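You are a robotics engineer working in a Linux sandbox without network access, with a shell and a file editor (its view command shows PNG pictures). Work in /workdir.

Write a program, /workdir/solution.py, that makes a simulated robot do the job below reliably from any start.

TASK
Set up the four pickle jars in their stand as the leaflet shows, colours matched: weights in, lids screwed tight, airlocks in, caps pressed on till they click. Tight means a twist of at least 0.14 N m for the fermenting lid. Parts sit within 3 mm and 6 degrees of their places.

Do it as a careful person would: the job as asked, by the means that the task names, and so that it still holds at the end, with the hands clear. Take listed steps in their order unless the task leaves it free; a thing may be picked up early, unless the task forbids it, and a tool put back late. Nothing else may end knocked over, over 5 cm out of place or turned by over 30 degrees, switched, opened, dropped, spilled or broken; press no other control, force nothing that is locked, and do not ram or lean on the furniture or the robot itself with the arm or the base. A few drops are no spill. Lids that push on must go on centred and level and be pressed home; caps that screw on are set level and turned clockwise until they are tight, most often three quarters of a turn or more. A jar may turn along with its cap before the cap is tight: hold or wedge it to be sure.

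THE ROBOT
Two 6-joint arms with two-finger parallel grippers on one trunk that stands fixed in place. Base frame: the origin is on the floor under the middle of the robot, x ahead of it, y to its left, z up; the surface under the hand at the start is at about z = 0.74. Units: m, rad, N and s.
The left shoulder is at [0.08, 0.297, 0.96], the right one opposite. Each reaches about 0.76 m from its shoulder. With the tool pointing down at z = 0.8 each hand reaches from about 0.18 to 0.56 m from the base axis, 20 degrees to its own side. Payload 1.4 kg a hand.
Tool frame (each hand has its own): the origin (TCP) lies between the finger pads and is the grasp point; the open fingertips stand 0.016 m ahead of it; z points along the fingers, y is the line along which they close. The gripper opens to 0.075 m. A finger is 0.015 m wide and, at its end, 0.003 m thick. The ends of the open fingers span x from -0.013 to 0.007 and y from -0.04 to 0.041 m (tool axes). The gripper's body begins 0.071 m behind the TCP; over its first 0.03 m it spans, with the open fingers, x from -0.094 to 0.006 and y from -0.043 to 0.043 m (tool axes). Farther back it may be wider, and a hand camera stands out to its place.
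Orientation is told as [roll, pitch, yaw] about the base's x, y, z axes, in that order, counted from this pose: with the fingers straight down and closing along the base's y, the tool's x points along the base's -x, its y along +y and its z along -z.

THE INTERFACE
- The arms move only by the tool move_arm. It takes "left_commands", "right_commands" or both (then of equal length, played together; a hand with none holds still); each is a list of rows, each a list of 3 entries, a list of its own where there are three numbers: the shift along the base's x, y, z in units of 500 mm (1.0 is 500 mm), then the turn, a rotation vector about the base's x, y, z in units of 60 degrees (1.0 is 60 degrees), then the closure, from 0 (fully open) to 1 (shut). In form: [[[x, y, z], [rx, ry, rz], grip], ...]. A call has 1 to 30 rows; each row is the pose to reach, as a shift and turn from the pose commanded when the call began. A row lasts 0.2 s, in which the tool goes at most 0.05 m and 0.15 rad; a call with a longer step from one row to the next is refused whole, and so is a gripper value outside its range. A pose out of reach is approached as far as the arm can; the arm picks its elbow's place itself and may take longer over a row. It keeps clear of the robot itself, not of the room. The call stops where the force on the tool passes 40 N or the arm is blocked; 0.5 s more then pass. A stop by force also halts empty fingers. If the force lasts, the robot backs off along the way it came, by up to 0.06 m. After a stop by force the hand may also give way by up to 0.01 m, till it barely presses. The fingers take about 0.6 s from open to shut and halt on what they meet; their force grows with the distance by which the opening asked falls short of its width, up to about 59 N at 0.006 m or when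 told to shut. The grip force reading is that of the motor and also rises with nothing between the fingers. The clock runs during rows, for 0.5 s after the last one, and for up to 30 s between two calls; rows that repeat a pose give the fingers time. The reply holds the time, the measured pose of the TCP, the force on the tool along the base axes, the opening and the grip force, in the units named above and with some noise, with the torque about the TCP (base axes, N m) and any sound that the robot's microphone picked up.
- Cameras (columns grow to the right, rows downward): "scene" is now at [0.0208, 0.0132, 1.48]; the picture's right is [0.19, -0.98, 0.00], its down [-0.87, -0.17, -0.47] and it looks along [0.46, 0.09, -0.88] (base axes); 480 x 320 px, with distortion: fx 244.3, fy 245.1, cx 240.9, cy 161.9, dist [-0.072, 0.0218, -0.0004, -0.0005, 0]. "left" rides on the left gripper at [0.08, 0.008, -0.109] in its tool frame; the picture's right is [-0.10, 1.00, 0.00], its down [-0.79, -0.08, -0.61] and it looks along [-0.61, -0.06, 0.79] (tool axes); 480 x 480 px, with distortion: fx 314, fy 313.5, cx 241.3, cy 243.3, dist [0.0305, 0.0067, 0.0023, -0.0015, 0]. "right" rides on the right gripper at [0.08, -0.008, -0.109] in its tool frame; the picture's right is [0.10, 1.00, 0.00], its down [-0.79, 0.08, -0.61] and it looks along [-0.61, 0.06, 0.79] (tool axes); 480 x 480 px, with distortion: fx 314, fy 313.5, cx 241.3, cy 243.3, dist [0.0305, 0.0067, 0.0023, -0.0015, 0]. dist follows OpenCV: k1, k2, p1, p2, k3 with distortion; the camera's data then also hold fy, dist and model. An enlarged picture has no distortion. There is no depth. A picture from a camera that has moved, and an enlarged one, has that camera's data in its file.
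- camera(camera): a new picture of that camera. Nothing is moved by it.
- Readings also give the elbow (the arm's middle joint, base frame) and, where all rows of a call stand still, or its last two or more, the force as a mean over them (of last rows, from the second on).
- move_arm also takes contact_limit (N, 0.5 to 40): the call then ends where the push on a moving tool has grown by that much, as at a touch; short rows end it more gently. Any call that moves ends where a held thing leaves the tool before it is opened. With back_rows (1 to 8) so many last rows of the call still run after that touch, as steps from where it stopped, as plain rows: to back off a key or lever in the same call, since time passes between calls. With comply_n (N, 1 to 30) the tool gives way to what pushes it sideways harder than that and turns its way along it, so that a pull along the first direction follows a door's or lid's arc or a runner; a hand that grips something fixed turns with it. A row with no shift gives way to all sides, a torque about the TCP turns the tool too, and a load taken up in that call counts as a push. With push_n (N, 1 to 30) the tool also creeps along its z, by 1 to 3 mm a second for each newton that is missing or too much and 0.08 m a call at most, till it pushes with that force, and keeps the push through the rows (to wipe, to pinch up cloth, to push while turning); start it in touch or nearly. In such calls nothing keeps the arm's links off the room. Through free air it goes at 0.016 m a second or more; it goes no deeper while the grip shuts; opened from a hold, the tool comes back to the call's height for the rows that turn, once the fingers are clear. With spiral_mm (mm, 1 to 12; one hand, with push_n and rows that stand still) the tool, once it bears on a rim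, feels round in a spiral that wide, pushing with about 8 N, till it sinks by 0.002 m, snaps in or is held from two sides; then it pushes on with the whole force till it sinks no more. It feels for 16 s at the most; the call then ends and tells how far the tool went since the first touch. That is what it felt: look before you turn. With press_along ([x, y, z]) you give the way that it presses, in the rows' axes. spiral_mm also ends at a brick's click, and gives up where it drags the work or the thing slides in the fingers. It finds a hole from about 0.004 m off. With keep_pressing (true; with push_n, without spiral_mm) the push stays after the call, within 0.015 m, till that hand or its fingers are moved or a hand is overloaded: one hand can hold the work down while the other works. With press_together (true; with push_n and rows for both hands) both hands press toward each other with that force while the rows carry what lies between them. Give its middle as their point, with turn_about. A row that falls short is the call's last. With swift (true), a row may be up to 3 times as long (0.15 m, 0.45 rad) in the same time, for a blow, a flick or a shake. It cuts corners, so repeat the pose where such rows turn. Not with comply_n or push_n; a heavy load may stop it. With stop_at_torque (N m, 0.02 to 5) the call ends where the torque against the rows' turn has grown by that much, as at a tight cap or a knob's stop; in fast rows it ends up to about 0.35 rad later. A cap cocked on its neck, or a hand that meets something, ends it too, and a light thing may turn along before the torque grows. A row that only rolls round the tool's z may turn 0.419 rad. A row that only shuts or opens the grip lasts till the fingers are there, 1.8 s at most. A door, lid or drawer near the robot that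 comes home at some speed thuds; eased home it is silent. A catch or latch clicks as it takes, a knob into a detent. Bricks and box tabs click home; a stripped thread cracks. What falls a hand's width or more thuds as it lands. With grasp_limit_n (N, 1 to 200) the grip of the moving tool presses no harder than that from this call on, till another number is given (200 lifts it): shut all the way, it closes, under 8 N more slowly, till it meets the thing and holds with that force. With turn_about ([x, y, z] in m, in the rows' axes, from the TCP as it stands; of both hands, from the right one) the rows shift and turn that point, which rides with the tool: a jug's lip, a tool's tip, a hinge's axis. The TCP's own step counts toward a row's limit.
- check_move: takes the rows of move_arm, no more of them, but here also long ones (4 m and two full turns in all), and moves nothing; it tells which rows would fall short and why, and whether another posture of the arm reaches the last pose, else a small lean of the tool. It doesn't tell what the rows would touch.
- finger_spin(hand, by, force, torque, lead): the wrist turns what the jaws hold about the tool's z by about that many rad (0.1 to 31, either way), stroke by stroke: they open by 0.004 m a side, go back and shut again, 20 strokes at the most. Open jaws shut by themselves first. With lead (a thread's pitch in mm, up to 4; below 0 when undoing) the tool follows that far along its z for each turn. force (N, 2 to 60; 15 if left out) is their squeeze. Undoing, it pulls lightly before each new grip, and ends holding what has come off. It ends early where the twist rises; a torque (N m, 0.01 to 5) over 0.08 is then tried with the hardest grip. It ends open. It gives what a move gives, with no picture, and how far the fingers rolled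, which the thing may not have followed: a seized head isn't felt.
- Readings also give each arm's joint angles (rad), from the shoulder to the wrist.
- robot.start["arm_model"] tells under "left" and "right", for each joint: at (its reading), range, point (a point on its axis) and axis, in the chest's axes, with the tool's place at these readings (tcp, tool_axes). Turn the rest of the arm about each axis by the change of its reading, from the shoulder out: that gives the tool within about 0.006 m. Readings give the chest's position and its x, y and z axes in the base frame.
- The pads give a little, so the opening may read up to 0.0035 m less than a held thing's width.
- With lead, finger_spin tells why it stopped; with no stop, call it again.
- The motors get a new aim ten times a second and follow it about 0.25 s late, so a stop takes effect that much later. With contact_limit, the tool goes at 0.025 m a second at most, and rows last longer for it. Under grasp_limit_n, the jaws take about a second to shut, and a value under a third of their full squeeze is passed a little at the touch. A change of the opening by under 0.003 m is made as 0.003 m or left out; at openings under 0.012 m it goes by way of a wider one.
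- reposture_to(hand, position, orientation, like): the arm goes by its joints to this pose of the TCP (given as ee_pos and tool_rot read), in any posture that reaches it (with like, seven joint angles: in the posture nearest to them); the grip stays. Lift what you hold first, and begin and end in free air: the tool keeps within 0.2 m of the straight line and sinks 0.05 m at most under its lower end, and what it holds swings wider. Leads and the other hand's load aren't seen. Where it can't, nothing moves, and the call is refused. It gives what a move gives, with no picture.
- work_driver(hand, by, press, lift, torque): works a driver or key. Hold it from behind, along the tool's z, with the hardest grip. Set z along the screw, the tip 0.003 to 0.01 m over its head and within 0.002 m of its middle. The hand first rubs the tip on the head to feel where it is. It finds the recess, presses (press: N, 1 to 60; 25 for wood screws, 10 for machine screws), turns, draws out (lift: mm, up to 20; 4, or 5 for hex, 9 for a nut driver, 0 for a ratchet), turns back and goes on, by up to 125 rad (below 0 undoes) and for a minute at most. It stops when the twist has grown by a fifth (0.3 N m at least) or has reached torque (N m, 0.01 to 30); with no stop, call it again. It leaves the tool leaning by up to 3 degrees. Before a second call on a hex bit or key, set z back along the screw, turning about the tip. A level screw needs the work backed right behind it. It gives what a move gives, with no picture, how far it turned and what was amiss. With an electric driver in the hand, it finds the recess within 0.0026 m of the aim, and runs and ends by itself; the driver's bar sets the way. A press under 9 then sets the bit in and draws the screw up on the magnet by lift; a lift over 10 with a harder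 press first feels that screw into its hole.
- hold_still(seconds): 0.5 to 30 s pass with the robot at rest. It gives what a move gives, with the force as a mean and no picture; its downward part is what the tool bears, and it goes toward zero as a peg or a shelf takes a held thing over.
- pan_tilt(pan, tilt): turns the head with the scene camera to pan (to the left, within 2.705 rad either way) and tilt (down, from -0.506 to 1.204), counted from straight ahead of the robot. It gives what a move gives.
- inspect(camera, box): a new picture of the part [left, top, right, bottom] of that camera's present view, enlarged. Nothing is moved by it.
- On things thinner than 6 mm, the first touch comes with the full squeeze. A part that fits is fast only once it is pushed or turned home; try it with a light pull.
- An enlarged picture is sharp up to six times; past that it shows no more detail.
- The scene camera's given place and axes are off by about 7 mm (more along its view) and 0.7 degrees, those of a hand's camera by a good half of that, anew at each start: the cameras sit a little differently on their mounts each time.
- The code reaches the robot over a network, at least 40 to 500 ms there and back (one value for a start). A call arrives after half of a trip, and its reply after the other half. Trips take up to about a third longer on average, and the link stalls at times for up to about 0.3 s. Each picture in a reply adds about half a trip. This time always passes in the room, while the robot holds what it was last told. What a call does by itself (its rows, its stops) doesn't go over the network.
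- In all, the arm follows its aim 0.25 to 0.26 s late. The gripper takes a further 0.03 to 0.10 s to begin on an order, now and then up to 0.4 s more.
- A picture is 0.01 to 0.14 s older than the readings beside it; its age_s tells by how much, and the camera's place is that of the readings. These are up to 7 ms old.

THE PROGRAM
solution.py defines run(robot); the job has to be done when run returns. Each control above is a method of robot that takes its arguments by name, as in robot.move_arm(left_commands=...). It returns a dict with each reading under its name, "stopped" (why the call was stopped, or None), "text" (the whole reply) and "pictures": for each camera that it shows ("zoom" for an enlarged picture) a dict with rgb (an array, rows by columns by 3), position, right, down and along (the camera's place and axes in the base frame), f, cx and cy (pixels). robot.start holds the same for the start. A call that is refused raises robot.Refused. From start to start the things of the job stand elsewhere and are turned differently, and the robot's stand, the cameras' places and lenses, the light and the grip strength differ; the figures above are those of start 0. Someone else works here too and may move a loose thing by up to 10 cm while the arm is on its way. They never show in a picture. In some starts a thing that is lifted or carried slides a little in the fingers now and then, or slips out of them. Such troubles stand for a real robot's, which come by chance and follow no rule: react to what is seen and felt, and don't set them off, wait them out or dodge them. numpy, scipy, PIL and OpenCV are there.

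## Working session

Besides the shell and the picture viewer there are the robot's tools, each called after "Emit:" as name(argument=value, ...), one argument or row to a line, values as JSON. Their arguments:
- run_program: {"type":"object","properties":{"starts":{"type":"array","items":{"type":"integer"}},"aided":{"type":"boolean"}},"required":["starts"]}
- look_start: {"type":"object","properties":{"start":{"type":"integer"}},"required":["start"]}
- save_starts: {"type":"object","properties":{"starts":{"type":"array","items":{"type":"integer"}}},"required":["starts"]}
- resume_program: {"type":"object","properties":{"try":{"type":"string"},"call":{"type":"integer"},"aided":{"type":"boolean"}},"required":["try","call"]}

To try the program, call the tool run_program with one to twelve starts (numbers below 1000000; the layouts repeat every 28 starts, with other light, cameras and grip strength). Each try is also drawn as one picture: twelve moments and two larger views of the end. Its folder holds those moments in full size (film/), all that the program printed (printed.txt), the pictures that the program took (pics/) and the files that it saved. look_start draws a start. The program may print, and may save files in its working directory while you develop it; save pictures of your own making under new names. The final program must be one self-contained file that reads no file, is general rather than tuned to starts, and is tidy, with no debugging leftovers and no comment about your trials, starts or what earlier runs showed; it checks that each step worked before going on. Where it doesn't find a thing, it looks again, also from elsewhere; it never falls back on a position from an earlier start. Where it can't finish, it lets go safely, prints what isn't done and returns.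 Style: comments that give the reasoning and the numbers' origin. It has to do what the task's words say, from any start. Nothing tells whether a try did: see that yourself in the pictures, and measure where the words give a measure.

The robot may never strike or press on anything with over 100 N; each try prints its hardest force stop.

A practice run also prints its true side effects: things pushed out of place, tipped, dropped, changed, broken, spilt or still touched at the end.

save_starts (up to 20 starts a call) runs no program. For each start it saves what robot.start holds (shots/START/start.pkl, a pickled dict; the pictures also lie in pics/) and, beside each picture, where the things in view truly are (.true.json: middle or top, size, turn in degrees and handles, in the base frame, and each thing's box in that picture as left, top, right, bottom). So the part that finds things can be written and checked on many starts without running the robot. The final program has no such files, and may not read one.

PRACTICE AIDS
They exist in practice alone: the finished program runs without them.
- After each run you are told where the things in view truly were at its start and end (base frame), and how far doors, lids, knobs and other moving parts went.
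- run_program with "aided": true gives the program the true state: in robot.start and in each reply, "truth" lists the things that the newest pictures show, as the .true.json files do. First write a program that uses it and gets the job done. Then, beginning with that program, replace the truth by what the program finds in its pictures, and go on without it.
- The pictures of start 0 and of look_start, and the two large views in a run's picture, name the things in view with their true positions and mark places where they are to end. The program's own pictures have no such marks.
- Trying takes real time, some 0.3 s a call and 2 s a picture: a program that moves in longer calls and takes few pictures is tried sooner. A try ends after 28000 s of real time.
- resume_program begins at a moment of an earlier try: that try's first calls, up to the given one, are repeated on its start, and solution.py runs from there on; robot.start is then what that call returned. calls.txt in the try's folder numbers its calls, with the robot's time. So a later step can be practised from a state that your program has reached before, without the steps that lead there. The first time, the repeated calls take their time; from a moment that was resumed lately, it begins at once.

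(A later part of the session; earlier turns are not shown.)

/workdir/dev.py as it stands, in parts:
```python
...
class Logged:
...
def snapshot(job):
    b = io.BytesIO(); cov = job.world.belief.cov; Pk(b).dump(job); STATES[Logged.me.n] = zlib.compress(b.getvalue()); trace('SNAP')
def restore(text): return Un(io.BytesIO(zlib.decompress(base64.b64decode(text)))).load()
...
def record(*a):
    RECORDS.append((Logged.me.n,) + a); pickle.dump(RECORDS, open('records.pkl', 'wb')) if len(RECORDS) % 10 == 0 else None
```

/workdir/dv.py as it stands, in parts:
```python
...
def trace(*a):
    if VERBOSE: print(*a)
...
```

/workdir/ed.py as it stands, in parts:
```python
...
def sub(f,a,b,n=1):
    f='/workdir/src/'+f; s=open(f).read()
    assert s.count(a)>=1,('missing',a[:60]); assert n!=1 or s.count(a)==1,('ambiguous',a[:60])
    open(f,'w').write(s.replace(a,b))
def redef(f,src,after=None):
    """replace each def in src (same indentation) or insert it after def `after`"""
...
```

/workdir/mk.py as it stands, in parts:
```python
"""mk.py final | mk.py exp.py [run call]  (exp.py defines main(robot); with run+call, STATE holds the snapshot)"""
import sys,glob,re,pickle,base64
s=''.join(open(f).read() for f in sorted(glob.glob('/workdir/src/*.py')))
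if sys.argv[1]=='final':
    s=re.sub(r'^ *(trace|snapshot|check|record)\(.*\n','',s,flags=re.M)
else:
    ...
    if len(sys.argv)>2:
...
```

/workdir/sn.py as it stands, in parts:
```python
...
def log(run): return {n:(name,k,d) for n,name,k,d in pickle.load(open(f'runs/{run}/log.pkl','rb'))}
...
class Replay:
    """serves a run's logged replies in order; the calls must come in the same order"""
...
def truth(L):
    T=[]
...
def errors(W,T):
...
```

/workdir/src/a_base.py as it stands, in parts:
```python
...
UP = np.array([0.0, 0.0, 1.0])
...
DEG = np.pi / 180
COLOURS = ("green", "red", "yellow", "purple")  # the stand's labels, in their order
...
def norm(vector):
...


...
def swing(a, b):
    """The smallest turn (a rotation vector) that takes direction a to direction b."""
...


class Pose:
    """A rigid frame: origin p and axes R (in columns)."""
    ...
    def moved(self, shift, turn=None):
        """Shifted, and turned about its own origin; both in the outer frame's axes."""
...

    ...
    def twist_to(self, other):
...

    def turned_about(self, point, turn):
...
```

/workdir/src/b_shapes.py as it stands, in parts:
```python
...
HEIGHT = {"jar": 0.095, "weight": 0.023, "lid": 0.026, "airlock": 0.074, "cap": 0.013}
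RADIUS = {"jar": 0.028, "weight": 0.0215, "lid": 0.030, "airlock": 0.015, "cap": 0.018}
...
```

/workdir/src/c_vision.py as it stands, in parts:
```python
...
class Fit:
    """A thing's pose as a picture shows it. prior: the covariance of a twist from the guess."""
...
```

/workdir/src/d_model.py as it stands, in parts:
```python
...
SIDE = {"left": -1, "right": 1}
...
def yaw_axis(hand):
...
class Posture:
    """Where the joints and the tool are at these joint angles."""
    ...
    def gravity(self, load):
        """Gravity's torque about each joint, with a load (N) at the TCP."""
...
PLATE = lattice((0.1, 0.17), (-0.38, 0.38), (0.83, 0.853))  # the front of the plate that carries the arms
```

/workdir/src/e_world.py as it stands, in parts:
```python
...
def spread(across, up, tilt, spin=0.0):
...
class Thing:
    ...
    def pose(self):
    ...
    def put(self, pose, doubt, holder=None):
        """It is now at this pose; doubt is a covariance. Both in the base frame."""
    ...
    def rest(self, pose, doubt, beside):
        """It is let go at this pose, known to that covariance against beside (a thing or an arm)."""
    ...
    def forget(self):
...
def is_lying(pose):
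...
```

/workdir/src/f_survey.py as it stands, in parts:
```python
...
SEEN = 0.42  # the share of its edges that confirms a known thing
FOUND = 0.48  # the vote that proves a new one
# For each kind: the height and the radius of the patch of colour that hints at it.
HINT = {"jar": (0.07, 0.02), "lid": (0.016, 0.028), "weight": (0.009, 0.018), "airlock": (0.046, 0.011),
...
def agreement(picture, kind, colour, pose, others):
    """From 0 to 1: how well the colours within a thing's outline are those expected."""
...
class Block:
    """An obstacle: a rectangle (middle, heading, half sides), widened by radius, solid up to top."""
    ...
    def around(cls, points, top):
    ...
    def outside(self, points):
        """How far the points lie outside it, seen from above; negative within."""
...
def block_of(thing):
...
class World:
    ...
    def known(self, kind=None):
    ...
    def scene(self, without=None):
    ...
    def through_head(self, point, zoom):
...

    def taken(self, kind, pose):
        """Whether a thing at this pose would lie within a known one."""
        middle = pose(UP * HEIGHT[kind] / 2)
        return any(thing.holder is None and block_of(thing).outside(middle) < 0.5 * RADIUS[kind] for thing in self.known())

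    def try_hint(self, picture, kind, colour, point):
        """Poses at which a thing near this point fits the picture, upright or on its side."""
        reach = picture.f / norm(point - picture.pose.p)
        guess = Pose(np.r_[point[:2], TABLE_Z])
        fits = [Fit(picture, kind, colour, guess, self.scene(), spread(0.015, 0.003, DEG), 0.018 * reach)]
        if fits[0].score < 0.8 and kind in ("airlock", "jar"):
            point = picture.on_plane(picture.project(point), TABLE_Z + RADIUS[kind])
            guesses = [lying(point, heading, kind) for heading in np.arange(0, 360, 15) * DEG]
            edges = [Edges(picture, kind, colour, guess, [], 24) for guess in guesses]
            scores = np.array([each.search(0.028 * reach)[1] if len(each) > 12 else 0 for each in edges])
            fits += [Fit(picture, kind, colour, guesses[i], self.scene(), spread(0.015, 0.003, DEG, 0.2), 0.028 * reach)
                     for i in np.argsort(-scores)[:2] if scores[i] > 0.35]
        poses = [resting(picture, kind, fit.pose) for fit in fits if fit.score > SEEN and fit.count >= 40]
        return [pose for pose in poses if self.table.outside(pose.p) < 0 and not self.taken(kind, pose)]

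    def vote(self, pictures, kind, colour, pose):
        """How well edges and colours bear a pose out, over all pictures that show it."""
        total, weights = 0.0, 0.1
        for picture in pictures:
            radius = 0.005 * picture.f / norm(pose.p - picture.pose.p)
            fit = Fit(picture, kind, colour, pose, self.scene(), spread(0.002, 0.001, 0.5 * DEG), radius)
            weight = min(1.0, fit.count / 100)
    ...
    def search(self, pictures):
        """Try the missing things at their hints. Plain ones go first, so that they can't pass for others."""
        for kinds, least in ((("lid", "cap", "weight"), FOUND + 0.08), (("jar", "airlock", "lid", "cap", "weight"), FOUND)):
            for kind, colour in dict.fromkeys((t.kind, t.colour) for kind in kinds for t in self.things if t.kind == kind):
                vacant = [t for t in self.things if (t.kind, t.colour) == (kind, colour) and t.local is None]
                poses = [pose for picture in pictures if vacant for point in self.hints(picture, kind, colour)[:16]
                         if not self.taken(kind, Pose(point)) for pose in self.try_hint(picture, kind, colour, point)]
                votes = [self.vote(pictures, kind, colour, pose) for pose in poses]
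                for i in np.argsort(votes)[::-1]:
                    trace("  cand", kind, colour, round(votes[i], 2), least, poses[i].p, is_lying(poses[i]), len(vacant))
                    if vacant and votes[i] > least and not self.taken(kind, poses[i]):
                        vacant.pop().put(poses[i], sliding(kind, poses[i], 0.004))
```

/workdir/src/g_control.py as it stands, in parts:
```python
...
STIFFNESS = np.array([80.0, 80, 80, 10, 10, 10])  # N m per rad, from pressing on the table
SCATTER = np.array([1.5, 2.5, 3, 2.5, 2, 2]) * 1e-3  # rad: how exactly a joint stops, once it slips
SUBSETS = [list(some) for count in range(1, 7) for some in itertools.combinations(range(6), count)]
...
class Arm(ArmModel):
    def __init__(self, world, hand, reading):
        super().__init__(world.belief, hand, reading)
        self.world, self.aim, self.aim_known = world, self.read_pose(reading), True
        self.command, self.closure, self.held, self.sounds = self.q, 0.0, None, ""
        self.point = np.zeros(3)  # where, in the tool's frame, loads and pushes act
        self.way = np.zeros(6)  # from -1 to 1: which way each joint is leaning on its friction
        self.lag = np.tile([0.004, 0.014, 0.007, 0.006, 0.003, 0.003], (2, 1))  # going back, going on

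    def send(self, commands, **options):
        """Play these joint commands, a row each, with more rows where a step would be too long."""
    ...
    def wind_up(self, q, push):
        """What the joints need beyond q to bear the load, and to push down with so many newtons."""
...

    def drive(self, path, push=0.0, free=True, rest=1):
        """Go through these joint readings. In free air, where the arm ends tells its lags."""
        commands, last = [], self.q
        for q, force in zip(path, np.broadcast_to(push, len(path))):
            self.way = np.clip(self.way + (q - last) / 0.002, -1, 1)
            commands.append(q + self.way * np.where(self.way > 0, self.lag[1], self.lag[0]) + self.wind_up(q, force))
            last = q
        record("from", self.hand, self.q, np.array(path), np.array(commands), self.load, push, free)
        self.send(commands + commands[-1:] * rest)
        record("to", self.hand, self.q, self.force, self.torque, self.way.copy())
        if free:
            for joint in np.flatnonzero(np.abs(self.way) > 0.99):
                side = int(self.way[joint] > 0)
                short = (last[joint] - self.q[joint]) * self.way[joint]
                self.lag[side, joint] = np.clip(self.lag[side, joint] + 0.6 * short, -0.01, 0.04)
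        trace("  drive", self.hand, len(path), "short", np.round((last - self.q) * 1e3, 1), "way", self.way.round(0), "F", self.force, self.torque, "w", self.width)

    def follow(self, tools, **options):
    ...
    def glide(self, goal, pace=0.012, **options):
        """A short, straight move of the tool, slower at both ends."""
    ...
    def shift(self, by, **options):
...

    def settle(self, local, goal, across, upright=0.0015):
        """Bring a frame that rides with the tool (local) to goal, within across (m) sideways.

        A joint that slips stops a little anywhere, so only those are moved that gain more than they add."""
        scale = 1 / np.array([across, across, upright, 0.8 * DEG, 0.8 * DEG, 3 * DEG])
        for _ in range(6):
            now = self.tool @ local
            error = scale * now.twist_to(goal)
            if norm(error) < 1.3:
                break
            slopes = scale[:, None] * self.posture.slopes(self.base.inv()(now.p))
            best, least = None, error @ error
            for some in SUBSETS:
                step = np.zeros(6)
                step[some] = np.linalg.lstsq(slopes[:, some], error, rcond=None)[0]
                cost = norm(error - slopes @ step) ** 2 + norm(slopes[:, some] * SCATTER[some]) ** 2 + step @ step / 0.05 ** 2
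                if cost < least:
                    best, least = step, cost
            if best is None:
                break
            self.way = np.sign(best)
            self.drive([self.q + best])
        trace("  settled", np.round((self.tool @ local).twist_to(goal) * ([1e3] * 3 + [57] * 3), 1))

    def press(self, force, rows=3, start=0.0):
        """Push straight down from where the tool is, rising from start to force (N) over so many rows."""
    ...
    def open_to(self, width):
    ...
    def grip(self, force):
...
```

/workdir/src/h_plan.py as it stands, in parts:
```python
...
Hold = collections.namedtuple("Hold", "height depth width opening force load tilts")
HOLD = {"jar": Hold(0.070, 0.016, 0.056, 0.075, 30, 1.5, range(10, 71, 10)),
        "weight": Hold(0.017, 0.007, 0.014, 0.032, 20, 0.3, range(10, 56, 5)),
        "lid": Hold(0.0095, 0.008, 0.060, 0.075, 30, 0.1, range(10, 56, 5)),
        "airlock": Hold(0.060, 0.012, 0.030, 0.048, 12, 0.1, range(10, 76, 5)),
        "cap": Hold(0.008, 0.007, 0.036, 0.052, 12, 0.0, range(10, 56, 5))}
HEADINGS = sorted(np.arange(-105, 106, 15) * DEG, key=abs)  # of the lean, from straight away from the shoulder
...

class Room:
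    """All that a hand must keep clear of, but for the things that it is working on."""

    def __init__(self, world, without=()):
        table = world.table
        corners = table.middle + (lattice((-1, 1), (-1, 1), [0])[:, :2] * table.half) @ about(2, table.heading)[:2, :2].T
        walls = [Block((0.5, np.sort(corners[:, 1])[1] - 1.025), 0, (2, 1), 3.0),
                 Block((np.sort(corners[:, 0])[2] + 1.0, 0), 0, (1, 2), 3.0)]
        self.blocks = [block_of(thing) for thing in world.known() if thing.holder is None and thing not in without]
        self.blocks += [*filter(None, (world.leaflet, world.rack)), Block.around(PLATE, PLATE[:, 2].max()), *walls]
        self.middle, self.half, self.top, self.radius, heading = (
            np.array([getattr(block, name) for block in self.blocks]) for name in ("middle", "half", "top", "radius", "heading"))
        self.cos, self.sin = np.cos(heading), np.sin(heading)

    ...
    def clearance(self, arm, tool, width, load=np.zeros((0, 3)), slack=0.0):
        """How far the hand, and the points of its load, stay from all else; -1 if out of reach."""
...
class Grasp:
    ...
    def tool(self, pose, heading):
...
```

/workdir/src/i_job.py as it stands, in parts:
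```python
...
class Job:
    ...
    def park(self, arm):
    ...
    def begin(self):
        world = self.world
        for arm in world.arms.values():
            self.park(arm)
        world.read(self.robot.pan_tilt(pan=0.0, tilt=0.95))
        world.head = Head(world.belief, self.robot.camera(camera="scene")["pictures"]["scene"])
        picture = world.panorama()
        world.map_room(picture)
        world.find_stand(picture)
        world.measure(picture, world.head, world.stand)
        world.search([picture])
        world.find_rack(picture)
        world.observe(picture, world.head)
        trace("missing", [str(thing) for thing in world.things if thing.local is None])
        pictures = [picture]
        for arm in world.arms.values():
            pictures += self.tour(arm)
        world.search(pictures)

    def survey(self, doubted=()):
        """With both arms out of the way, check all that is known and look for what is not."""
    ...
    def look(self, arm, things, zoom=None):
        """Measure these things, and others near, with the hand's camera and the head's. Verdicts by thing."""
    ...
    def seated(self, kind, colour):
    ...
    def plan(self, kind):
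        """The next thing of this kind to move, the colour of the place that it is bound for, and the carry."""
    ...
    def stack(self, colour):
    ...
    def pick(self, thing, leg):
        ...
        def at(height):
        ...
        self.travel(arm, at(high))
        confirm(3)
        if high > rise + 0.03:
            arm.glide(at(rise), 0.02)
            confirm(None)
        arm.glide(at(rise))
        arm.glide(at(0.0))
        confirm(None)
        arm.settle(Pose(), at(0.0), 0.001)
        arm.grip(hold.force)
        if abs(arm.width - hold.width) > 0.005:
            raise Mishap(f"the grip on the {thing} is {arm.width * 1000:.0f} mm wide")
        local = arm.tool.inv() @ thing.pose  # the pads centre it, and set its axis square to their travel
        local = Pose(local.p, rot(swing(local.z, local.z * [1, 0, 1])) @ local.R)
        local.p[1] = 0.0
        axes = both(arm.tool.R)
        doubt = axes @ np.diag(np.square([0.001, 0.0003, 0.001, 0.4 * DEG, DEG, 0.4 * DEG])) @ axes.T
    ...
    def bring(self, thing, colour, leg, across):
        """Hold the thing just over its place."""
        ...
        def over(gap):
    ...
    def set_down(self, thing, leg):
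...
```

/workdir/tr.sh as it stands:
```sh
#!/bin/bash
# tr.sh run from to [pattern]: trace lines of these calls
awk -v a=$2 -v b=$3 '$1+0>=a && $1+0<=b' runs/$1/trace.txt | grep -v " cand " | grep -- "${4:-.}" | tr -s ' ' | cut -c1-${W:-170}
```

```bash
cd /workdir && grep -v "drive" runs/014_start1/trace.txt; head -3 runs/014_start1/calls.txt; python3 -c "
from sn import *
L=log('014_start1'); print(min(L),[ (n,L[n][0]) for n in sorted(L)[:4]])"
```

```text
260 mid q [0.3203 0.2979 1.6935 0.8666 1.5852 0.0425]
 j3 small 4:-0/0/0 8:-2/3/3 12:-0/0/6 16:-0/-1/9 20:-2/2/15 24:-1/2/14 28:-1/1/19 24:-1/2/18 20:-1/1/18 16:-1/1/18 12:-1/1/14 8:-1/1/14 4:-0/1/14 0:0/1/2 -4:-1/3/-5 -8:-1/3/-6 -12:-2/4/-8 -16:-2/4/-8 -20:-2/5/-23 -24:-1/4/-23 -28:-1/4/-23 -24:-1/3/-22 -20:-1/4/-23 -16:-1/4/-23 -12:-1/4/-14 -8:-1/4/-14 -4:-1/3/-4 0:-1/3/-3
 j3 big 40:-1/4/29 0:-1/4/4 -40:-2/4/-39 0:-1/4/-10 slow 40:-2/6/33 0:-1/3/8 -40:-1/2/-35 0:-1/1/-4
 j2 small 4:-2/6/-5 8:-2/8/-5 12:-2/9/-4 16:-1/13/-4 20:-0/17/-3 24:-0/22/-3 28:-2/25/-5 24:-2/24/-2 20:-1/24/-2 16:-1/24/-2 12:-2/26/-6 8:-1/15/-2 4:-0/13/-1 0:-2/5/-2 -4:-0/0/-2 -8:0/-2/-0 -12:-2/-2/-1 -16:-1/-13/0 -20:-1/-17/-0 -24:-0/-18/0 -28:-1/-19/0 -24:-2/-20/0 -20:-1/-20/0 -16:-1/-14/-5 -12:-0/-10/-3 -8:-2/-5/-6 -4:-1/-4/-4 0:-1/4/-5
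 j2 big 40:-2/43/-6 0:-1/15/-4 -40:-2/-25/-6 0:-2/4/-6 slow 40:-2/44/-6 0:-3/17/-5 -40:-1/-34/5 0:-0/-1/-5
 j1 small 4:-0/0/-6 8:-1/8/-10 12:-2/9/-11 16:10/5/-3 20:11/5/-2 24:11/7/-5 28:18/7/-4 24:19/5/-3 20:18/6/-4 16:16/7/-2 12:17/3/2 8:17/0/2 4:17/-0/2 0:17/-0/2 -4:11/1/0 -8:8/2/0 -12:8/1/1 -16:-8/1/-2 -20:-12/2/-2 -24:-16/0/1 -28:-16/0/2 -24:-16/0/1 -20:-16/0/2 -16:-15/1/0 -12:-15/1/0 -8:-15/1/0 -4:-14/0/0 0:-6/3/1
 j1 big 40:36/2/1 0:21/-4/3 -40:-28/-4/4 0:-13/-6/5 slow 40:34/-2/-1 0:10/0/-0 -40:-28/2/-1 0:-16/5/-5
still 0:-17/8/-7
far q [0.3234 0.877  0.7979 1.188  1.5859 0.0389]
 j3 small 4:-3/13/-2 8:-3/12/-1 12:-2/-3/14 16:-2/-5/15 20:-2/-3/21 24:-4/12/13 28:-2/9/22 24:-2/-1/25 20:-4/4/17 16:-4/3/19 12:-3/1/17 8:-5/3/13 4:-1/-8/7 0:-1/-8/7 -4:-3/-5/-5 -8:-3/-4/-6 -12:-2/-3/-12 -16:-1/-3/-12 -20:-1/-4/-14 -24:-1/-5/-16 -28:-4/-10/-23 -24:-3/5/-26 -20:-3/3/-28 -16:0/3/-22 -12:-4/11/-23 -8:-3/10/-18 -4:-4/10/-14 0:-3/11/-12
 j3 big 40:-0/2/35 0:-4/1/6 -40:0/-12/-32 0:-1/-9/-1 slow 40:-1/17/26 0:-3/-7/7 -40:-1/-11/-25 0:-2/1/-3
 j2 small 4:-5/7/-6 8:2/1/6 12:0/5/4 16:-2/11/-0 20:-2/11/6 24:-1/19/1 28:-0/19/0 24:-0/19/0 20:-2/13/4 16:-2/18/-6 12:1/11/-1 8:-4/15/-3 4:0/-2/4 0:-2/-3/-1 -4:-5/-13/6 -8:-2/-16/7 -12:-2/-10/-4 -16:-1/-24/5 -20:-2/-16/-8 -24:-3/-17/-3 -28:-4/-31/-0 -24:-4/-24/-2 -20:-5/-20/-3 -16:-2/-34/10 -12:-3/-19/1 -8:-1/-23/12 -4:-3/-10/1 0:-1/-15/6
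 j2 big 40:3/30/5 0:1/17/-4 -40:-2/-45/7 0:-9/-0/-6 slow 40:-5/51/-6 0:-7/13/-10 -40:-8/-30/-7 0:-4/-11/-1
 j1 small 4:-2/-11/1 8:-7/8/-8 12:-6/6/-8 16:9/-16/9 20:5/5/-4 24:9/9/-6 28:8/11/-5 24:10/4/-3 20:10/9/-9 16:11/3/-2 12:13/-14/7 8:9/-10/9 4:12/-14/7 0:10/-8/3 -4:11/-17/11 -8:5/-5/2 -12:-0/-2/0 -16:-2/2/1 -20:-7/-5/1 -24:-10/-1/2 -28:-23/11/-9 -24:-25/13/-8 -20:-27/15/-13 -16:-24/10/-7 -12:-25/20/-15 -8:-22/11/-5 -4:-22/11/-5 0:-18/6/-2
 j1 big 40:18/14/-8 0:13/7/-1 -40:-16/-17/8 0:-14/-4/1 slow 40:27/-7/1 0:11/-6/2 -40:-24/-4/2 0:-9/-11/4
still 0:-10/-9/3
1 4.3 s move_arm
2 8.2 s move_arm
3 9.6 s pan_tilt
36 [(36, 'start'), (37, 'move_arm'), (38, 'move_arm'), (39, 'move_arm')]
```

```bash
cd /workdir
cat > /tmp/ed1.py <<'EOF'
import sys; sys.path.insert(0,'/workdir')
from ed import *
redef('f_survey.py','''
    def taken(self, kind, pose):
        """Whether a thing at this pose would lie within a known one."""
        axis = pose(np.outer((0.1, 0.5, 0.9), UP) * HEIGHT[kind])
        return any(thing.holder is None and block_of(thing).outside(axis).min() < 0.5 * RADIUS[kind] for thing in self.known())

    def vote(self, pictures, kind, colour, pose, others):
        """How well edges and colours bear a pose out, over all pictures that show it."""
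        total, weights = 0.0, 0.1
        for picture in pictures:
            radius = 0.005 * picture.f / norm(pose.p - picture.pose.p)
            fit = Fit(picture, kind, colour, pose, others, spread(0.002, 0.001, 0.5 * DEG), radius)
            weight = min(1.0, fit.count / 100)
            if weight:
                total += weight * np.sqrt(fit.score * agreement(picture, kind, colour, fit.pose, others))
                weights += weight
        return total / weights - 0.05 * is_lying(pose)

    def review(self, pictures):
        """Give up loose things that these pictures, taken together, don't bear out."""
        for thing in self.known()[1:]:
            vote = self.vote(pictures, thing.kind, thing.colour, thing.pose, self.scene(thing))
            trace("  review", thing, thing.pose.p, round(vote, 2))
            if thing.seat is None and vote < KEPT:
                thing.forget()
''',after='vote')
sub('f_survey.py','self.vote(pictures, kind, colour, pose) for pose in poses','self.vote(pictures, kind, colour, pose, self.scene()) for pose in poses')
sub('f_survey.py','''FOUND = 0.48  # the vote that proves a new one
''','''FOUND, KEPT = 0.48, 0.36  # the vote that proves a new one, and the one that keeps it
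''')
sub('i_job.py','''        world.search(pictures)

''','''        world.review(pictures)
        world.search(pictures)

''')
sub('g_control.py','''        self.lag = np.tile([0.004, 0.014, 0.007, 0.006, 0.003, 0.003], (2, 1))  # going back, going on
''','''        self.friction = np.ones(6)  # of each joint, against the usual
''')
sub('g_control.py','''SCATTER = np.array([1.5, 2.5, 3, 2.5, 2, 2]) * 1e-3''','''LAG, LAG_PER_TORQUE = np.array([3, 2.5, 1.5, 5, 3, 2.5]) * 1e-3, 1.1e-3  # rad, and rad per N m that the joint bears
SCATTER = np.array([1.5, 3, 4, 4, 2, 2]) * 1e-3''')
redef('g_control.py','''
    def drive(self, path, push=0.0, free=True, rest=1):
        """Go through these joint readings. In free air, where the arm ends tells its friction."""
        commands, last = [], self.q
        for q, force in zip(path, np.broadcast_to(push, len(path))):
            self.way = np.clip(self.way + (q - last) / 0.002, -1, 1)
            lag = LAG + LAG_PER_TORQUE * np.abs(Posture(self.hand, q).gravity(self.load))
            commands.append(q + self.way * self.friction * lag + self.wind_up(q, force))
            last = q
        record("from", self.hand, self.q, np.array(path), np.array(commands), self.load, push, free)
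        self.send(commands + commands[-1:] * rest)
        record("to", self.hand, self.q, self.force, self.torque, self.way.copy())
        if free:
            short = np.clip((last - self.q) * np.trunc(self.way) / lag, -1, 1)
            self.friction = np.clip(self.friction + 0.1 * short, 0.5, 2.0)
        trace("  drive", self.hand, len(path), "short", np.round((last - self.q) * 1e3), "xyz", np.round((Posture(self.hand, last).tool.p - Posture(self.hand, self.q).tool.p) * 1e3, 1), "F", self.force, self.torque, "w", self.width)
''')
sub('h_plan.py','''HOLD = {"jar": Hold(0.070, 0.016, 0.056, 0.075, 30, 1.5,''','''HOLD = {"jar": Hold(0.070, 0.016, 0.056, 0.075, 45, 2.4,''')
sub('h_plan.py','Hold(0.017, 0.007, 0.014,','Hold(0.0185, 0.007, 0.014,')
sub('h_plan.py','Hold(0.0095, 0.008, 0.060,','Hold(0.0105, 0.008, 0.060,')
sub('h_plan.py','Hold(0.008, 0.007, 0.036,','Hold(0.0095, 0.007, 0.036,')
sub('h_plan.py','Block.around(PLATE, PLATE[:, 2].max()), *walls]','*TRUNK, *walls]')
sub('h_plan.py','''

class Room:''','''# The robot itself, with the margin that it keeps: the plate, and the arms' feet on it.
TRUNK = [Block((0.08, 0), 0, (0.095, 0.43), 0.87)] + [Block(yaw_axis(hand), 0, (0, 0), 1.0, 0.07) for hand in SIDE]


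class Room:''')
sub('i_job.py','arm.settle(Pose(), at(0.0), 0.001)','arm.settle(Pose(), at(0.0), 0.0015)')
sub('g_control.py','upright=0.0015','upright=0.002')
sub('g_control.py','scale = 1 / np.array([across, across, upright, 0.8 * DEG, 0.8 * DEG, 3 * DEG])','scale = 1 / np.array([across, across, upright, DEG, DEG, 3 * DEG])')
EOF
python3 /tmp/ed1.py
cat > t7.py <<'EOF'
from sn import *
import dv
def tr(*a):
    if 'review' in a[0]: OUT.append(f'{a[1].kind[0]}{a[3]}')
    if 'cand' in a[0] and Replay.me.n>12: OUT.append(f'[{a[1]} {a[3]}]')
dv.trace=tr
for run in sys.argv[1:]:
    OUT=[]; R=Replay(run); T=truth({n:v for n,v in R.L.items() if n<40}); j=Job(R); W=j.world; t=time.time()
    try: j.begin()
    except End: pass
    print(run,errors(W,T),' '.join(OUT),[str(t) for t in W.things if t.local is None],round(time.time()-t))
EOF
python3 t7.py 013_start1 013_start3
```

```text
013_start1 shift [14.1273  3.9945] rot 0.41 scale 0.01% rms 0.48 max 1.6 j0.64 j0.66 j0.72 j0.71 w0.82 w0.76 w0.79 w0.79 l0.81 l0.77 l0.82 l0.73 a0.65 a0.62 a0.64 a0.62 c0.79 c0.73 c0.8 c0.8 [] 9
013_start3 shift [-7.6828  0.174 ] rot 0.38 scale -0.13% rms 0.61 max 1.4 j0.65 j0.66 j0.71 j0.64 w0.77 w0.78 w0.82 w0.82 l0.79 l0.73 l0.72 l0.68 a0.59 a0.63 a0.6 a0.68 c0.75 c0.81 c0.76 c0.71 [] 11
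```

```bash
cd /workdir && sed -i 's/FOUND, KEPT = 0.48, 0.36/FOUND, KEPT = 0.48, 0.42/' src/f_survey.py && cat > /tmp/ed1.py <<'EOF'
import sys; sys.path.insert(0,'/workdir')
from ed import *
redef('h_plan.py','''
    def sweep(self, room, pose):
        """The widest run of headings, the anticlockwise end first, through which this hold can turn a thing."""
        offset = pose.p - yaw_axis(self.arm.hand)
        headings = np.arctan2(offset[1], offset[0]) + np.arange(90, -91, -5) * DEG
        free = [room.clearance(self.arm, self.tool(pose, heading), self.hold.opening, slack=-0.1) > 0.008 for heading in headings]
        runs = [[heading for heading, _ in run] for ok, run in itertools.groupby(zip(headings, free), lambda each: each[1]) if ok]
        return max(runs, key=len, default=[])
''',after='best')
EOF
python3 /tmp/ed1.py
cat > xl.py <<'EOF'
def fix(job):
    for a in job.world.arms.values():
        if not hasattr(a,'friction'): a.friction=np.ones(6)
    return job
def tru(name,near):
    T=next(d['truth'] for _,_,_,d in Logged.me.log[::-1] if d.get('truth'))
    c=[x for x in T if x['name'].endswith(name) and norm(np.array(x['centre'][:2])-near[:2])<0.035]
    return '%s %s y%.0f t%.0f'%(name,c[0]['centre'],c[0]['yaw'],c[0]['tilt']) if c else name+' ?'
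EOF
cat xl.py - > x3.py <<'EOF'
def main(robot):
    job=fix(restore(STATE)); W=job.world
    thing,colour,leg=job.plan('lid'); trace('PLAN',thing,leg.grasp); arm=leg.grasp.arm
    job.pick(thing,leg); over=job.bring(thing,colour,leg,0.0006); snapshot(job)
    jar=job.seated('jar',colour); c=jar.pose.p
    def rep(tag): trace('REP',tag,'z %.1f'%((thing.pose.p[2]-c[2])*1e3),'xy',((thing.pose.p-c)[:2]*1e3).round(1),'F',arm.force,'T',arm.torque,tru('lid',c),tru('jar',c))
    rep('over'); arm.glide(over(-0.004),0.003,free=False); rep('down'); arm.press(5); rep('p5'); job.look(arm,[thing,jar],6); rep('look')
    room=Room(W,job.stack(colour)+[thing]); grasp=leg.grasp
    hs=grasp.sweep(room,Pose(thing.pose.p)); trace('REP sweep',np.degrees(hs)[[0,-1]])
    total=0
    for stroke in range(7):
        y=arm.tool.R[:,1]; h=np.arctan2(y[1],y[0])-np.pi/2; h=hs[-1]+(h-hs[-1]+np.pi/2)%(2*np.pi)-np.pi/2
        while h>hs[-1]+10*DEG:
            axis=jar.pose.p; base=arm.tool; held=thing.pose
            base=base.turned_about(held.p,swing(held.z,UP)).moved((axis-held.p)*[1,1,0])
            step=min(24*DEG,h-hs[-1]); before=arm.tool
            arm.follow([base.turned_about(axis,-UP*step*(i+1)/6) for i in range(6)],push=8.0,free=False)
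            got=-before.twist_to(arm.tool)[5]; total+=got; h-=step
            rep('%.0f (%.1f of %.1f)'%(total/DEG,got/DEG,step/DEG))
            if arm.torque[2]>0.5: return
        arm.press(0,rows=1); pose=Pose(np.r_[jar.pose.p[:2],thing.pose.p[2]]); arm.open_to(0.075); thing.rest(pose,spread(0.0005,0.001,0.5*DEG),jar); arm.held=None
        arm.follow([grasp.tool(pose,x) for x in hs[::-1]]); job.look(arm,[thing,jar],6)
        arm.settle(Pose(),grasp.tool(thing.pose,hs[0]),0.0015); arm.grip(40)
        thing.put(thing.pose,spread(0.001,0.001,DEG),arm); arm.held=thing; rep('regrip w%.1f'%(arm.width*1e3))
EOF
python3 mk.py x3.py 013_start1 341
```

```text
(no output)
```

Emit:
resume_program(
  try="013_start1",
  call=341,
  aided=true,
)

```text
start 1: the program ran to its end; ended at 793 s after 118 calls; force stops 0; side effects: pk lid2 is still touched; picture: runs/015_start1/film.png
truly, at the start (base frame, m): pickle stand middle [0.527, -0.023, 0.753], turned -90.0 degrees; fermenting cabbage jar middle [0.39, -0.499, 0.787], turned 27.0 degrees; pickling weight middle [0.331, 0.046, 0.751], turned -9.0 degrees; fermenting radish jar middle [0.431, 0.289, 0.787], turned -85.0 degrees; pickling weight middle [0.511, 0.494, 0.751], turned 21.0 degrees; airlock middle [0.653, 0.055, 0.777], turned 59.0 degrees; fermenting carrot jar middle [0.489, -0.298, 0.787], turned -74.0 degrees; pickling weight middle [0.494, 0.412, 0.751], turned 170.0 degrees; fermenting beetroot jar middle [0.677, 0.137, 0.787], turned 79.0 degrees; pickling weight middle [0.322, 0.264, 0.751], turned -93.0 degrees; airlock middle [0.56, 0.236, 0.777], turned -117.0 degrees; fermenting lid middle [0.674, -0.078, 0.753], turned 22.0 degrees; airlock cap middle [0.4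, 0.014, 0.746], turned -39.0 degrees; fermenting lid middle [0.372, -0.244, 0.753], turned -87.0 degrees; airlock cap middle [0.359, -0.346, 0.746], turned -107.0 degrees; fermenting lid middle [0.326, 0.148, 0.753], turned 143.0 degrees
truly, at the end (base frame, m): pickle stand middle [0.526, -0.023, 0.753], turned -89.0 degrees; fermenting cabbage jar middle [0.53, 0.111, 0.798], turned 115.0 degrees; pickling weight middle [0.53, -0.159, 0.763], turned -43.0 degrees; airlock middle [0.704, 0.434, 0.777], turned 89.0 degrees; fermenting radish jar middle [0.531, 0.021, 0.798], turned -128.0 degrees; pickling weight middle [0.529, -0.069, 0.833], turned -26.0 degrees; airlock middle [0.653, 0.055, 0.777], turned 59.0 degrees; fermenting carrot jar middle [0.532, -0.069, 0.799], turned -35.0 degrees; pickling weight middle [0.529, 0.02, 0.832], turned 125.0 degrees; airlock middle [0.512, 0.301, 0.777], turned 39.0 degrees; fermenting beetroot jar middle [0.619, 0.18, 0.768], turned 74.0 degrees; pickling weight middle [0.53, 0.109, 0.832], turned -107.0 degrees; airlock middle [0.523, 0.202, 0.755], turned 8.0 degrees; fermenting lid middle [0.674, -0.078, 0.753], turned 22.0 degrees; airlock cap middle [0.4, 0.014, 0.746], turned -39.0 degrees; fermenting lid middle [0.372, -0.244, 0.753], turned -87.0 degrees
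```

```bash
cd /workdir && W=210 ./tr.sh 015_start1 341 999 "REP\|TAIL\|STOP\|PLAN\|Error\|Mishap\|settled"
```

```text
341 PLAN yellow lid right 25
354 settled [ 0.3 1.2 -1.1 0. -0.1 0. ]
364 settled [ 0.5 -0.2 -0.7 0.3 -0.3 -0.4]
364 REP over z 98.7 xy [ 0.1 -0.2] F [-0.4 -0.1 -0.9] T [-0.03 0.01 -0.04] lid ? jar [0.531, -0.068, 0.798] y-48 t0
365 REP down z 92.8 xy [-0.2 0.4] F [1.7 1.1 0.5] T [0.01 0.01 0.01] lid ? jar [0.531, -0.068, 0.798] y-48 t0
366 REP p5 z 87.4 xy [-0.8 0.4] F [-0.7 0.7 0.8] T [0.02 0.03 0.01] lid ? jar [0.531, -0.069, 0.799] y-48 t1
368 REP look z 87.9 xy [-0.1 -0.3] F [-0.7 0.7 0.8] T [0.02 0.03 0.01] lid ? jar [0.531, -0.069, 0.799] y-48 t1
368 REP sweep [ 90.9014 -39.0986]
369 REP 23 (23.5 of 24.0) z 83.9 xy [ 0.4 -0.3] F [-1.5 -1.7 6.6] T [ 0.17 -0.09 0.04] lid ? jar [0.532, -0.069, 0.799] y-49 t0
370 REP 47 (23.6 of 24.0) z 83.5 xy [ 0. -1.] F [-2.5 -1.3 7.5] T [0.03 0.03 0.03] lid ? jar [0.531, -0.069, 0.798] y-49 t0
371 REP 71 (23.8 of 24.0) z 83.2 xy [ 0.6 -0.9] F [-5.6 -2.5 8. ] T [ 0.12 -0.12 0.07] lid ? jar [0.532, -0.069, 0.799] y-49 t0
379 settled [ 0.7 0.1 1.2 -0.2 0.6 0.5]
380 REP regrip w58.6 z 85.2 xy [0.6 0.2] F [ 0.5 0.6 -0.2] T [-0.01 0.04 0. ] lid ? jar [0.532, -0.069, 0.798] y-49 t0
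381 REP 94 (23.5 of 24.0) z 83.6 xy [-1.2 1.2] F [3.2 0. 7.7] T [0.01 0.03 0.02] lid ? jar [0.532, -0.069, 0.798] y-49 t0
382 REP 118 (23.7 of 24.0) z 83.1 xy [-0.8 0.5] F [1.7 0.1 7.8] T [0.06 0.13 0.03] lid ? jar [0.531, -0.069, 0.798] y-49 t0
383 REP 142 (23.7 of 24.0) z 82.2 xy [-0.1 0.1] F [-3.8 -2.4 8.6] T [ 0.09 -0.07 0.03] lid ? jar [0.532, -0.069, 0.798] y-50 t0
384 REP 165 (23.7 of 24.0) z 82.0 xy [0. 0.] F [-3.2 -2. 7.5] T [ 0.07 -0.07 0.04] lid ? jar [0.532, -0.069, 0.798] y-50 t0
385 REP 189 (23.8 of 24.0) z 82.0 xy [ 0.4 -0.4] F [-2.1 -1.7 6.7] T [-0.05 0.02 0.04] lid ? jar [0.532, -0.069, 0.798] y-50 t0
396 settled [ 1.6 1.1 1.7 -0.3 0.9 1.6]
397 REP regrip w58.9 z 83.7 xy [0.7 0.3] F [ 2.6 1.3 -0.9] T [ 0.01 0.06 -0.03] lid ? jar [0.531, -0.069, 0.799] y-50 t0
398 REP 213 (23.8 of 24.0) z 81.6 xy [-0.7 1.2] F [4.1 0.8 7.6] T [0.08 0.11 0.04] lid ? jar [0.531, -0.069, 0.798] y-50 t0
399 REP 237 (23.8 of 24.0) z 81.3 xy [-0.1 0.4] F [2.9 0.7 7.4] T [-0.01 0.08 0.06] lid ? jar [0.531, -0.069, 0.798] y-50 t0
400 REP 261 (23.9 of 24.0) z 80.4 xy [ 0.4 -0.3] F [-2.9 -1.6 8. ] T [ 0.11 -0.06 0.05] lid ? jar [0.531, -0.069, 0.798] y-50 t0
401 REP 284 (23.6 of 24.0) z 80.3 xy [ 0.6 -0.7] F [-2.2 -1.9 6.5] T [ 0.09 -0.05 0.04] lid ? jar [0.531, -0.069, 0.798] y-50 t0
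402 REP 308 (24.0 of 24.0) z 80.1 xy [ 0.6 -1. ] F [-5.2 -3.7 7.5] T [ 0.01 -0.03 0.05] lid ? jar [0.531, -0.069, 0.798] y-50 t0
407 settled [0.1 0.4 1.4 0.1 0. 0.1]
408 REP regrip w58.6 z 82.2 xy [0.4 0.8] F [-1.3 0. 1.3] T [-0.03 0.06 -0.02] lid ? jar [0.531, -0.069, 0.799] y-50 t0
409 REP 332 (23.7 of 24.0) z 80.9 xy [-0. 1.4] F [ 2.7 -0.1 7.5] T [0.03 0.01 0.06] lid ? jar [0.531, -0.069, 0.798] y-51 t0
410 REP 356 (23.7 of 24.0) z 80.2 xy [0.4 0.5] F [-2.2 -1. 6.7] T [-0.03 0. 0.06] lid ? jar [0.531, -0.069, 0.798] y-51 t0
411 REP 380 (23.7 of 24.0) z 80.4 xy [ 0.9 -0. ] F [-1. 0. 4.9] T [-0.01 0.05 0.02] lid ? jar [0.531, -0.069, 0.798] y-51 t0
412 REP 403 (24.0 of 24.0) z 79.9 xy [ 1.3 -0.6] F [-2.6 -2.1 7. ] T [ 0.06 -0.13 0.04] lid ? jar [0.532, -0.069, 0.798] y-51 t0
413 REP 427 (23.3 of 24.0) z 79.7 xy [ 1.1 -1.3] F [-1. -1.9 8.1] T [-0.09 0.16 0.06] lid ? jar [0.531, -0.069, 0.799] y-51 t0
424 settled [ 1.3 0.1 2.8 -0.2 0.4 0.3]
425 REP regrip w58.6 z 81.1 xy [0.7 0.6] F [3.7 1.1 0.2] T [-0.02 0.04 0. ] lid ? jar [0.531, -0.069, 0.799] y-51 t0
426 REP 450 (23.2 of 24.0) z 79.4 xy [-0.5 0. ] F [3.7 1.1 7.3] T [0.03 0.1 0.15] lid ? jar [0.532, -0.069, 0.799] y-60 t1
427 REP 473 (23.2 of 24.0) z 79.3 xy [-0.5 -0.3] F [2.6 0.4 7.5] T [0. 0.22 0.19] lid ? jar [0.532, -0.069, 0.799] y-83 t1
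428 REP 496 (23.1 of 24.0) z 78.7 xy [-0.3 -0. ] F [-2.5 -2.1 7.8] T [ 0.17 -0.07 0.12] lid ? jar [0.531, -0.068, 0.799] y-106 t0
429 REP 520 (23.5 of 24.0) z 78.6 xy [-0. -0.8] F [-3.3 -1.5 8.2] T [ 0.07 -0.2 0.11] lid ? jar [0.532, -0.068, 0.798] y-130 t0
430 REP 543 (23.5 of 24.0) z 78.8 xy [-0.2 0.2] F [-1.7 -2.2 7.1] T [ 0.15 -0.04 0.13] lid ? jar [0.531, -0.067, 0.799] y-153 t0
435 settled [ 1. 1.5 0.4 -0. 0.1 -0.1]
436 REP regrip w58.6 z 81.0 xy [0.5 1.1] F [-1.1 0.3 0.6] T [ 0. 0.08 -0.01] lid ? jar [0.531, -0.067, 0.799] y-153 t0
437 REP 567 (23.5 of 24.0) z 79.5 xy [-0.4 0.4] F [3.6 0.6 7.4] T [0.11 0.17 0.15] lid ? jar [0.532, -0.069, 0.799] y-177 t0
438 REP 590 (23.3 of 24.0) z 79.3 xy [-0.4 0.2] F [ 3.3 -0.1 7.5] T [0.1 0.16 0.15] lid ? jar [0.532, -0.069, 0.798] y160 t0
439 REP 613 (23.2 of 24.0) z 79.0 xy [-0.2 0.6] F [1.4 0.3 7.2] T [0. 0.03 0.1 ] lid ? jar [0.531, -0.068, 0.798] y137 t0
440 REP 636 (23.1 of 24.0) z 78.9 xy [0.4 0.7] F [-1.1 -1.3 9. ] T [0.08 0.01 0.1 ] lid ? jar [0.532, -0.067, 0.798] y114 t0
441 REP 660 (23.6 of 24.0) z 78.6 xy [ 0.7 -0.2] F [-2.6 -2.9 7.2] T [ 0.04 -0.09 0.12] lid ? jar [0.532, -0.068, 0.798] y91 t0
442 REP 670 (9.6 of 10.2) z 78.8 xy [ 1.8 -1.4] F [-0.9 -1.8 8.8] T [ 0.06 -0.02 0.06] lid ? jar [0.532, -0.068, 0.798] y82 t0
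447 settled [ 1.2 0.1 1.2 0.3 -0.1 0.1]
448 REP regrip w58.6 z 81.0 xy [0.9 0.9] F [1.5 0.6 1.5] T [-0.02 0.06 0.01] lid ? jar [0.532, -0.068, 0.799] y82 t0
449 REP 693 (23.0 of 24.0) z 79.7 xy [0.4 1.1] F [4.8 1. 7.5] T [0.01 0.2 0.18] lid ? jar [0.532, -0.069, 0.799] y58 t0
450 REP 716 (23.3 of 24.0) z 79.4 xy [0.7 0.6] F [-0.2 -0.8 5.5] T [0.14 0.01 0.11] lid ? jar [0.532, -0.069, 0.798] y35 t0
451 REP 739 (23.2 of 24.0) z 79.3 xy [ 1.4 -0.5] F [-1.8 -1.4 5.8] T [ 0.06 -0.11 0.08] lid ? jar [0.532, -0.069, 0.798] y12 t0
452 REP 763 (23.5 of 24.0) z 79.1 xy [ 0.8 -0.5] F [-3.9 -2.3 7.7] T [ 0.11 -0.11 0.09] lid ? jar [0.531, -0.068, 0.798] y-11 t0
453 REP 786 (23.2 of 24.0) z 78.9 xy [ 1. -1.8] F [-2.2 -2.7 8.7] T [0.03 0.14 0.09] lid ? jar [0.532, -0.069, 0.798] y-35 t0
458 settled [ 1. 0.5 1.2 0.1 0.2 -0. ]
459 REP regrip w58.2 z 80.8 xy [0.7 0.6] F [-1.4 0.3 1.2] T [-0.02 0.04 -0.04] lid ? jar [0.532, -0.069, 0.799] y-35 t0
```

```bash
cd /workdir
cat > /tmp/ed1.py <<'EOF'
import sys; sys.path.insert(0,'/workdir')
from ed import *
redef('g_control.py','''
    def sink(self, force, start=0.0):
        """Push down until the tool goes no deeper; going down uses the wind-up, so it is renewed."""
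        for _ in range(5):
            height = self.tool.p[2]
            self.press(force, 2 + int(abs(force - start) / 3), start)
            if height - self.tool.p[2] < 0.001:
                break
            start = force
''',after='press')
redef('i_job.py','''
    def twist(self, arm, jar, angle, push, start):
        """Turn the held lid clockwise about its jar's axis, pushing down; returns the torque at the end."""
        lid, axis = arm.held.pose, jar.pose.p
        level = arm.tool.turned_about(lid.p, swing(lid.z, UP)).moved((axis - lid.p) * [1, 1, 0])
        rising, turning = int(abs(push - start) / 3), int(np.ceil(angle / (4.5 * DEG)))
        tools = [level] * rising + [level.turned_about(axis, -UP * angle * (i + 1) / turning) for i in range(turning)]
        arm.follow(tools, push=np.r_[np.linspace(start, push, rising), [push] * turning], free=False)
        return arm.torque[2]
''',after='set_in')
EOF
python3 /tmp/ed1.py
cat xl.py - > x3.py <<'EOF'
def main(robot):
    job=fix(restore(STATE)); W=job.world; job.survey()
    thing,colour,leg=job.plan('lid'); trace('PLAN',thing,leg.grasp); arm=leg.grasp.arm
    job.pick(thing,leg); over=job.bring(thing,colour,leg,0.0006)
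    jar=job.seated('jar',colour); c=jar.pose.p
    def rep(tag): trace('REP',tag,'z %.1f'%((thing.pose.p[2]-c[2])*1e3),'xy',((thing.pose.p-c)[:2]*1e3).round(1),'F',arm.force,'T',arm.torque,tru('jar',c)[-10:])
    arm.glide(over(-0.008),0.003,free=False); rep('down'); arm.sink(6); rep('sunk')
    grasp=leg.grasp; hs=grasp.sweep(Room(W,job.stack(colour)+[thing]),Pose(thing.pose.p)); total=0; pushes=[14,14,18,18,22,22,26,26,30]; hit=False; now=6
    while pushes:
        y=arm.tool.R[:,1]; h=np.arctan2(y[1],y[0])-np.pi/2; h=hs[-1]+(h-hs[-1]+np.pi/2)%(2*np.pi)-np.pi/2
        while h>hs[-1]+10*DEG and pushes:
            step=min((20 if hit else 45)*DEG,h-hs[-1]); before=arm.tool; push=pushes.pop(0) if hit else 10
            T=job.twist(arm,jar,step,push,now); now=push
            got=-before.twist_to(arm.tool)[5]; total+=got; h-=step; hit|=T>0.11
            rep('%.0f (%.1f of %.1f) push %d'%(total/DEG,got/DEG,step/DEG,push))
        arm.press(0,rows=1+now//4,start=now); now=0; rep('eased'); pose=Pose(np.r_[jar.pose.p[:2],thing.pose.p[2]]); arm.open_to(0.075); thing.rest(pose,spread(0.0005,0.001,0.5*DEG),jar); arm.held=None
        if not pushes: break
        arm.follow([grasp.tool(pose,x) for x in hs[::-1]]); job.look(arm,[thing,jar])
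        arm.settle(Pose(),grasp.tool(thing.pose,hs[0]),0.002); arm.grip(50)
        thing.put(thing.pose,spread(0.001,0.001,DEG),arm); arm.held=thing
    thing.seat=colour; arm.shift(UP*0.05); job.look(arm,[thing,jar],6); trace('REP lid z',thing.pose.p-jar.pose.p); snapshot(job)
    for kind in ('airlock','cap'):
        below=thing
        for other in COLOURS:   # only this jar is ready
            pass
        job.seated=lambda k,cc,_s=Job.seated: _s(job,k,cc) or (True if k==kind and cc!=colour else None)
        for _ in range(3):
            thing,_,leg=job.plan(kind); trace('PLAN',thing,thing.pose.p,leg.grasp,leg.final); arm=leg.grasp.arm
            job.pick(thing,leg)
            if leg.final: break
            job.set_down(thing,leg)
        over=job.bring(thing,colour,leg,0.0005); c=below.pose.p; rep('over')
        arm.glide(over(-0.004),0.003,free=False); rep('down'); now=0
        for f in (2,4,4,7,10,13,16,20,24):
            arm.press(f,2,now); now=f; rep('p%d'%f)
            if f==7: job.look(arm,[thing,below],6); rep('look')
        arm.press(0,6,now); rep('eased'); arm.open_to(HOLD[kind].opening); thing.rest(Pose(thing.pose.p),spread(0.002,0.002,2*DEG),below); arm.held=None; thing.seat=colour
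        arm.shift(UP*0.03); job.look(arm,[thing,below],6); trace('REP rel',thing.pose.p-below.pose.p,thing.pose.z); del job.seated; snapshot(job)
    job.park(arm); W.through_head(thing.middle,6)
EOF
python3 mk.py x3.py 013_start1 341
```

```text
(no output)
```

Emit:
resume_program(
  try="013_start1",
  call=341,
  aided=true,
)

```text
start 1: the program ran to its end; ended at 576 s after 8 calls; force stops 0; side effects: none; picture: runs/016_start1/film.png
truly, at the start (base frame, m): pickle stand middle [0.527, -0.023, 0.753], turned -90.0 degrees; fermenting cabbage jar middle [0.39, -0.499, 0.787], turned 27.0 degrees; pickling weight middle [0.331, 0.046, 0.751], turned -9.0 degrees; fermenting radish jar middle [0.431, 0.289, 0.787], turned -85.0 degrees; pickling weight middle [0.511, 0.494, 0.751], turned 21.0 degrees; airlock middle [0.653, 0.055, 0.777], turned 59.0 degrees; fermenting carrot jar middle [0.489, -0.298, 0.787], turned -74.0 degrees; pickling weight middle [0.494, 0.412, 0.751], turned 170.0 degrees; fermenting beetroot jar middle [0.677, 0.137, 0.787], turned 79.0 degrees; pickling weight middle [0.322, 0.264, 0.751], turned -93.0 degrees; airlock middle [0.56, 0.236, 0.777], turned -117.0 degrees; fermenting lid middle [0.674, -0.078, 0.753], turned 22.0 degrees; airlock cap middle [0.4, 0.014, 0.746], turned -39.0 degrees; fermenting lid middle [0.372, -0.244, 0.753], turned -87.0 degrees; airlock cap middle [0.359, -0.346, 0.746], turned -107.0 degrees; fermenting lid middle [0.326, 0.148, 0.753], turned 143.0 degrees
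truly, at the end (base frame, m): pickle stand middle [0.526, -0.023, 0.753], turned -89.0 degrees; fermenting cabbage jar middle [0.53, 0.111, 0.798], turned 115.0 degrees; pickling weight middle [0.53, -0.159, 0.763], turned -43.0 degrees; airlock middle [0.704, 0.434, 0.777], turned 89.0 degrees; fermenting radish jar middle [0.531, 0.021, 0.798], turned -128.0 degrees; pickling weight middle [0.53, -0.068, 0.832], turned -39.0 degrees; airlock middle [0.653, 0.055, 0.777], turned 59.0 degrees; fermenting carrot jar middle [0.531, -0.068, 0.798], turned -48.0 degrees; pickling weight middle [0.529, 0.02, 0.832], turned 125.0 degrees; airlock middle [0.512, 0.301, 0.777], turned 39.0 degrees; fermenting beetroot jar middle [0.619, 0.18, 0.768], turned 74.0 degrees; pickling weight middle [0.53, 0.109, 0.832], turned -107.0 degrees; airlock middle [0.523, 0.202, 0.755], turned 8.0 degrees; fermenting lid middle [0.674, -0.078, 0.753], turned 22.0 degrees; airlock cap middle [0.4, 0.014, 0.746], turned -39.0 degrees; fermenting lid middle [0.372, -0.244, 0.753], turned -87.0 degrees
 line 1808, in main
    thing,colour,leg=job.plan('lid'); trace('PLAN',thing,leg.grasp); arm=leg.grasp.arm
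                     ~~~~~~~~^^^^^^^
  File "solution.py", line 1614, in plan
    goals = {colour: self.seat_pose(kind, colour) for colour in COLOURS if not self.seated(kind, colour)}
                     ~~~~~~~~~~~~~~^^^^^^^^^^^^^^
  File "solution.py", line 1606, in seat_pose
    return Pose(self.seated(seat.on, colour).pose([POCKET_X[colour] * (kind == "jar"), 0, seat.height]))
                ^^^^^^^^^^^^^^^^^^^^^^^^^^^^^^^^^
AttributeError: 'NoneType' object has no attribute 'pose'
```

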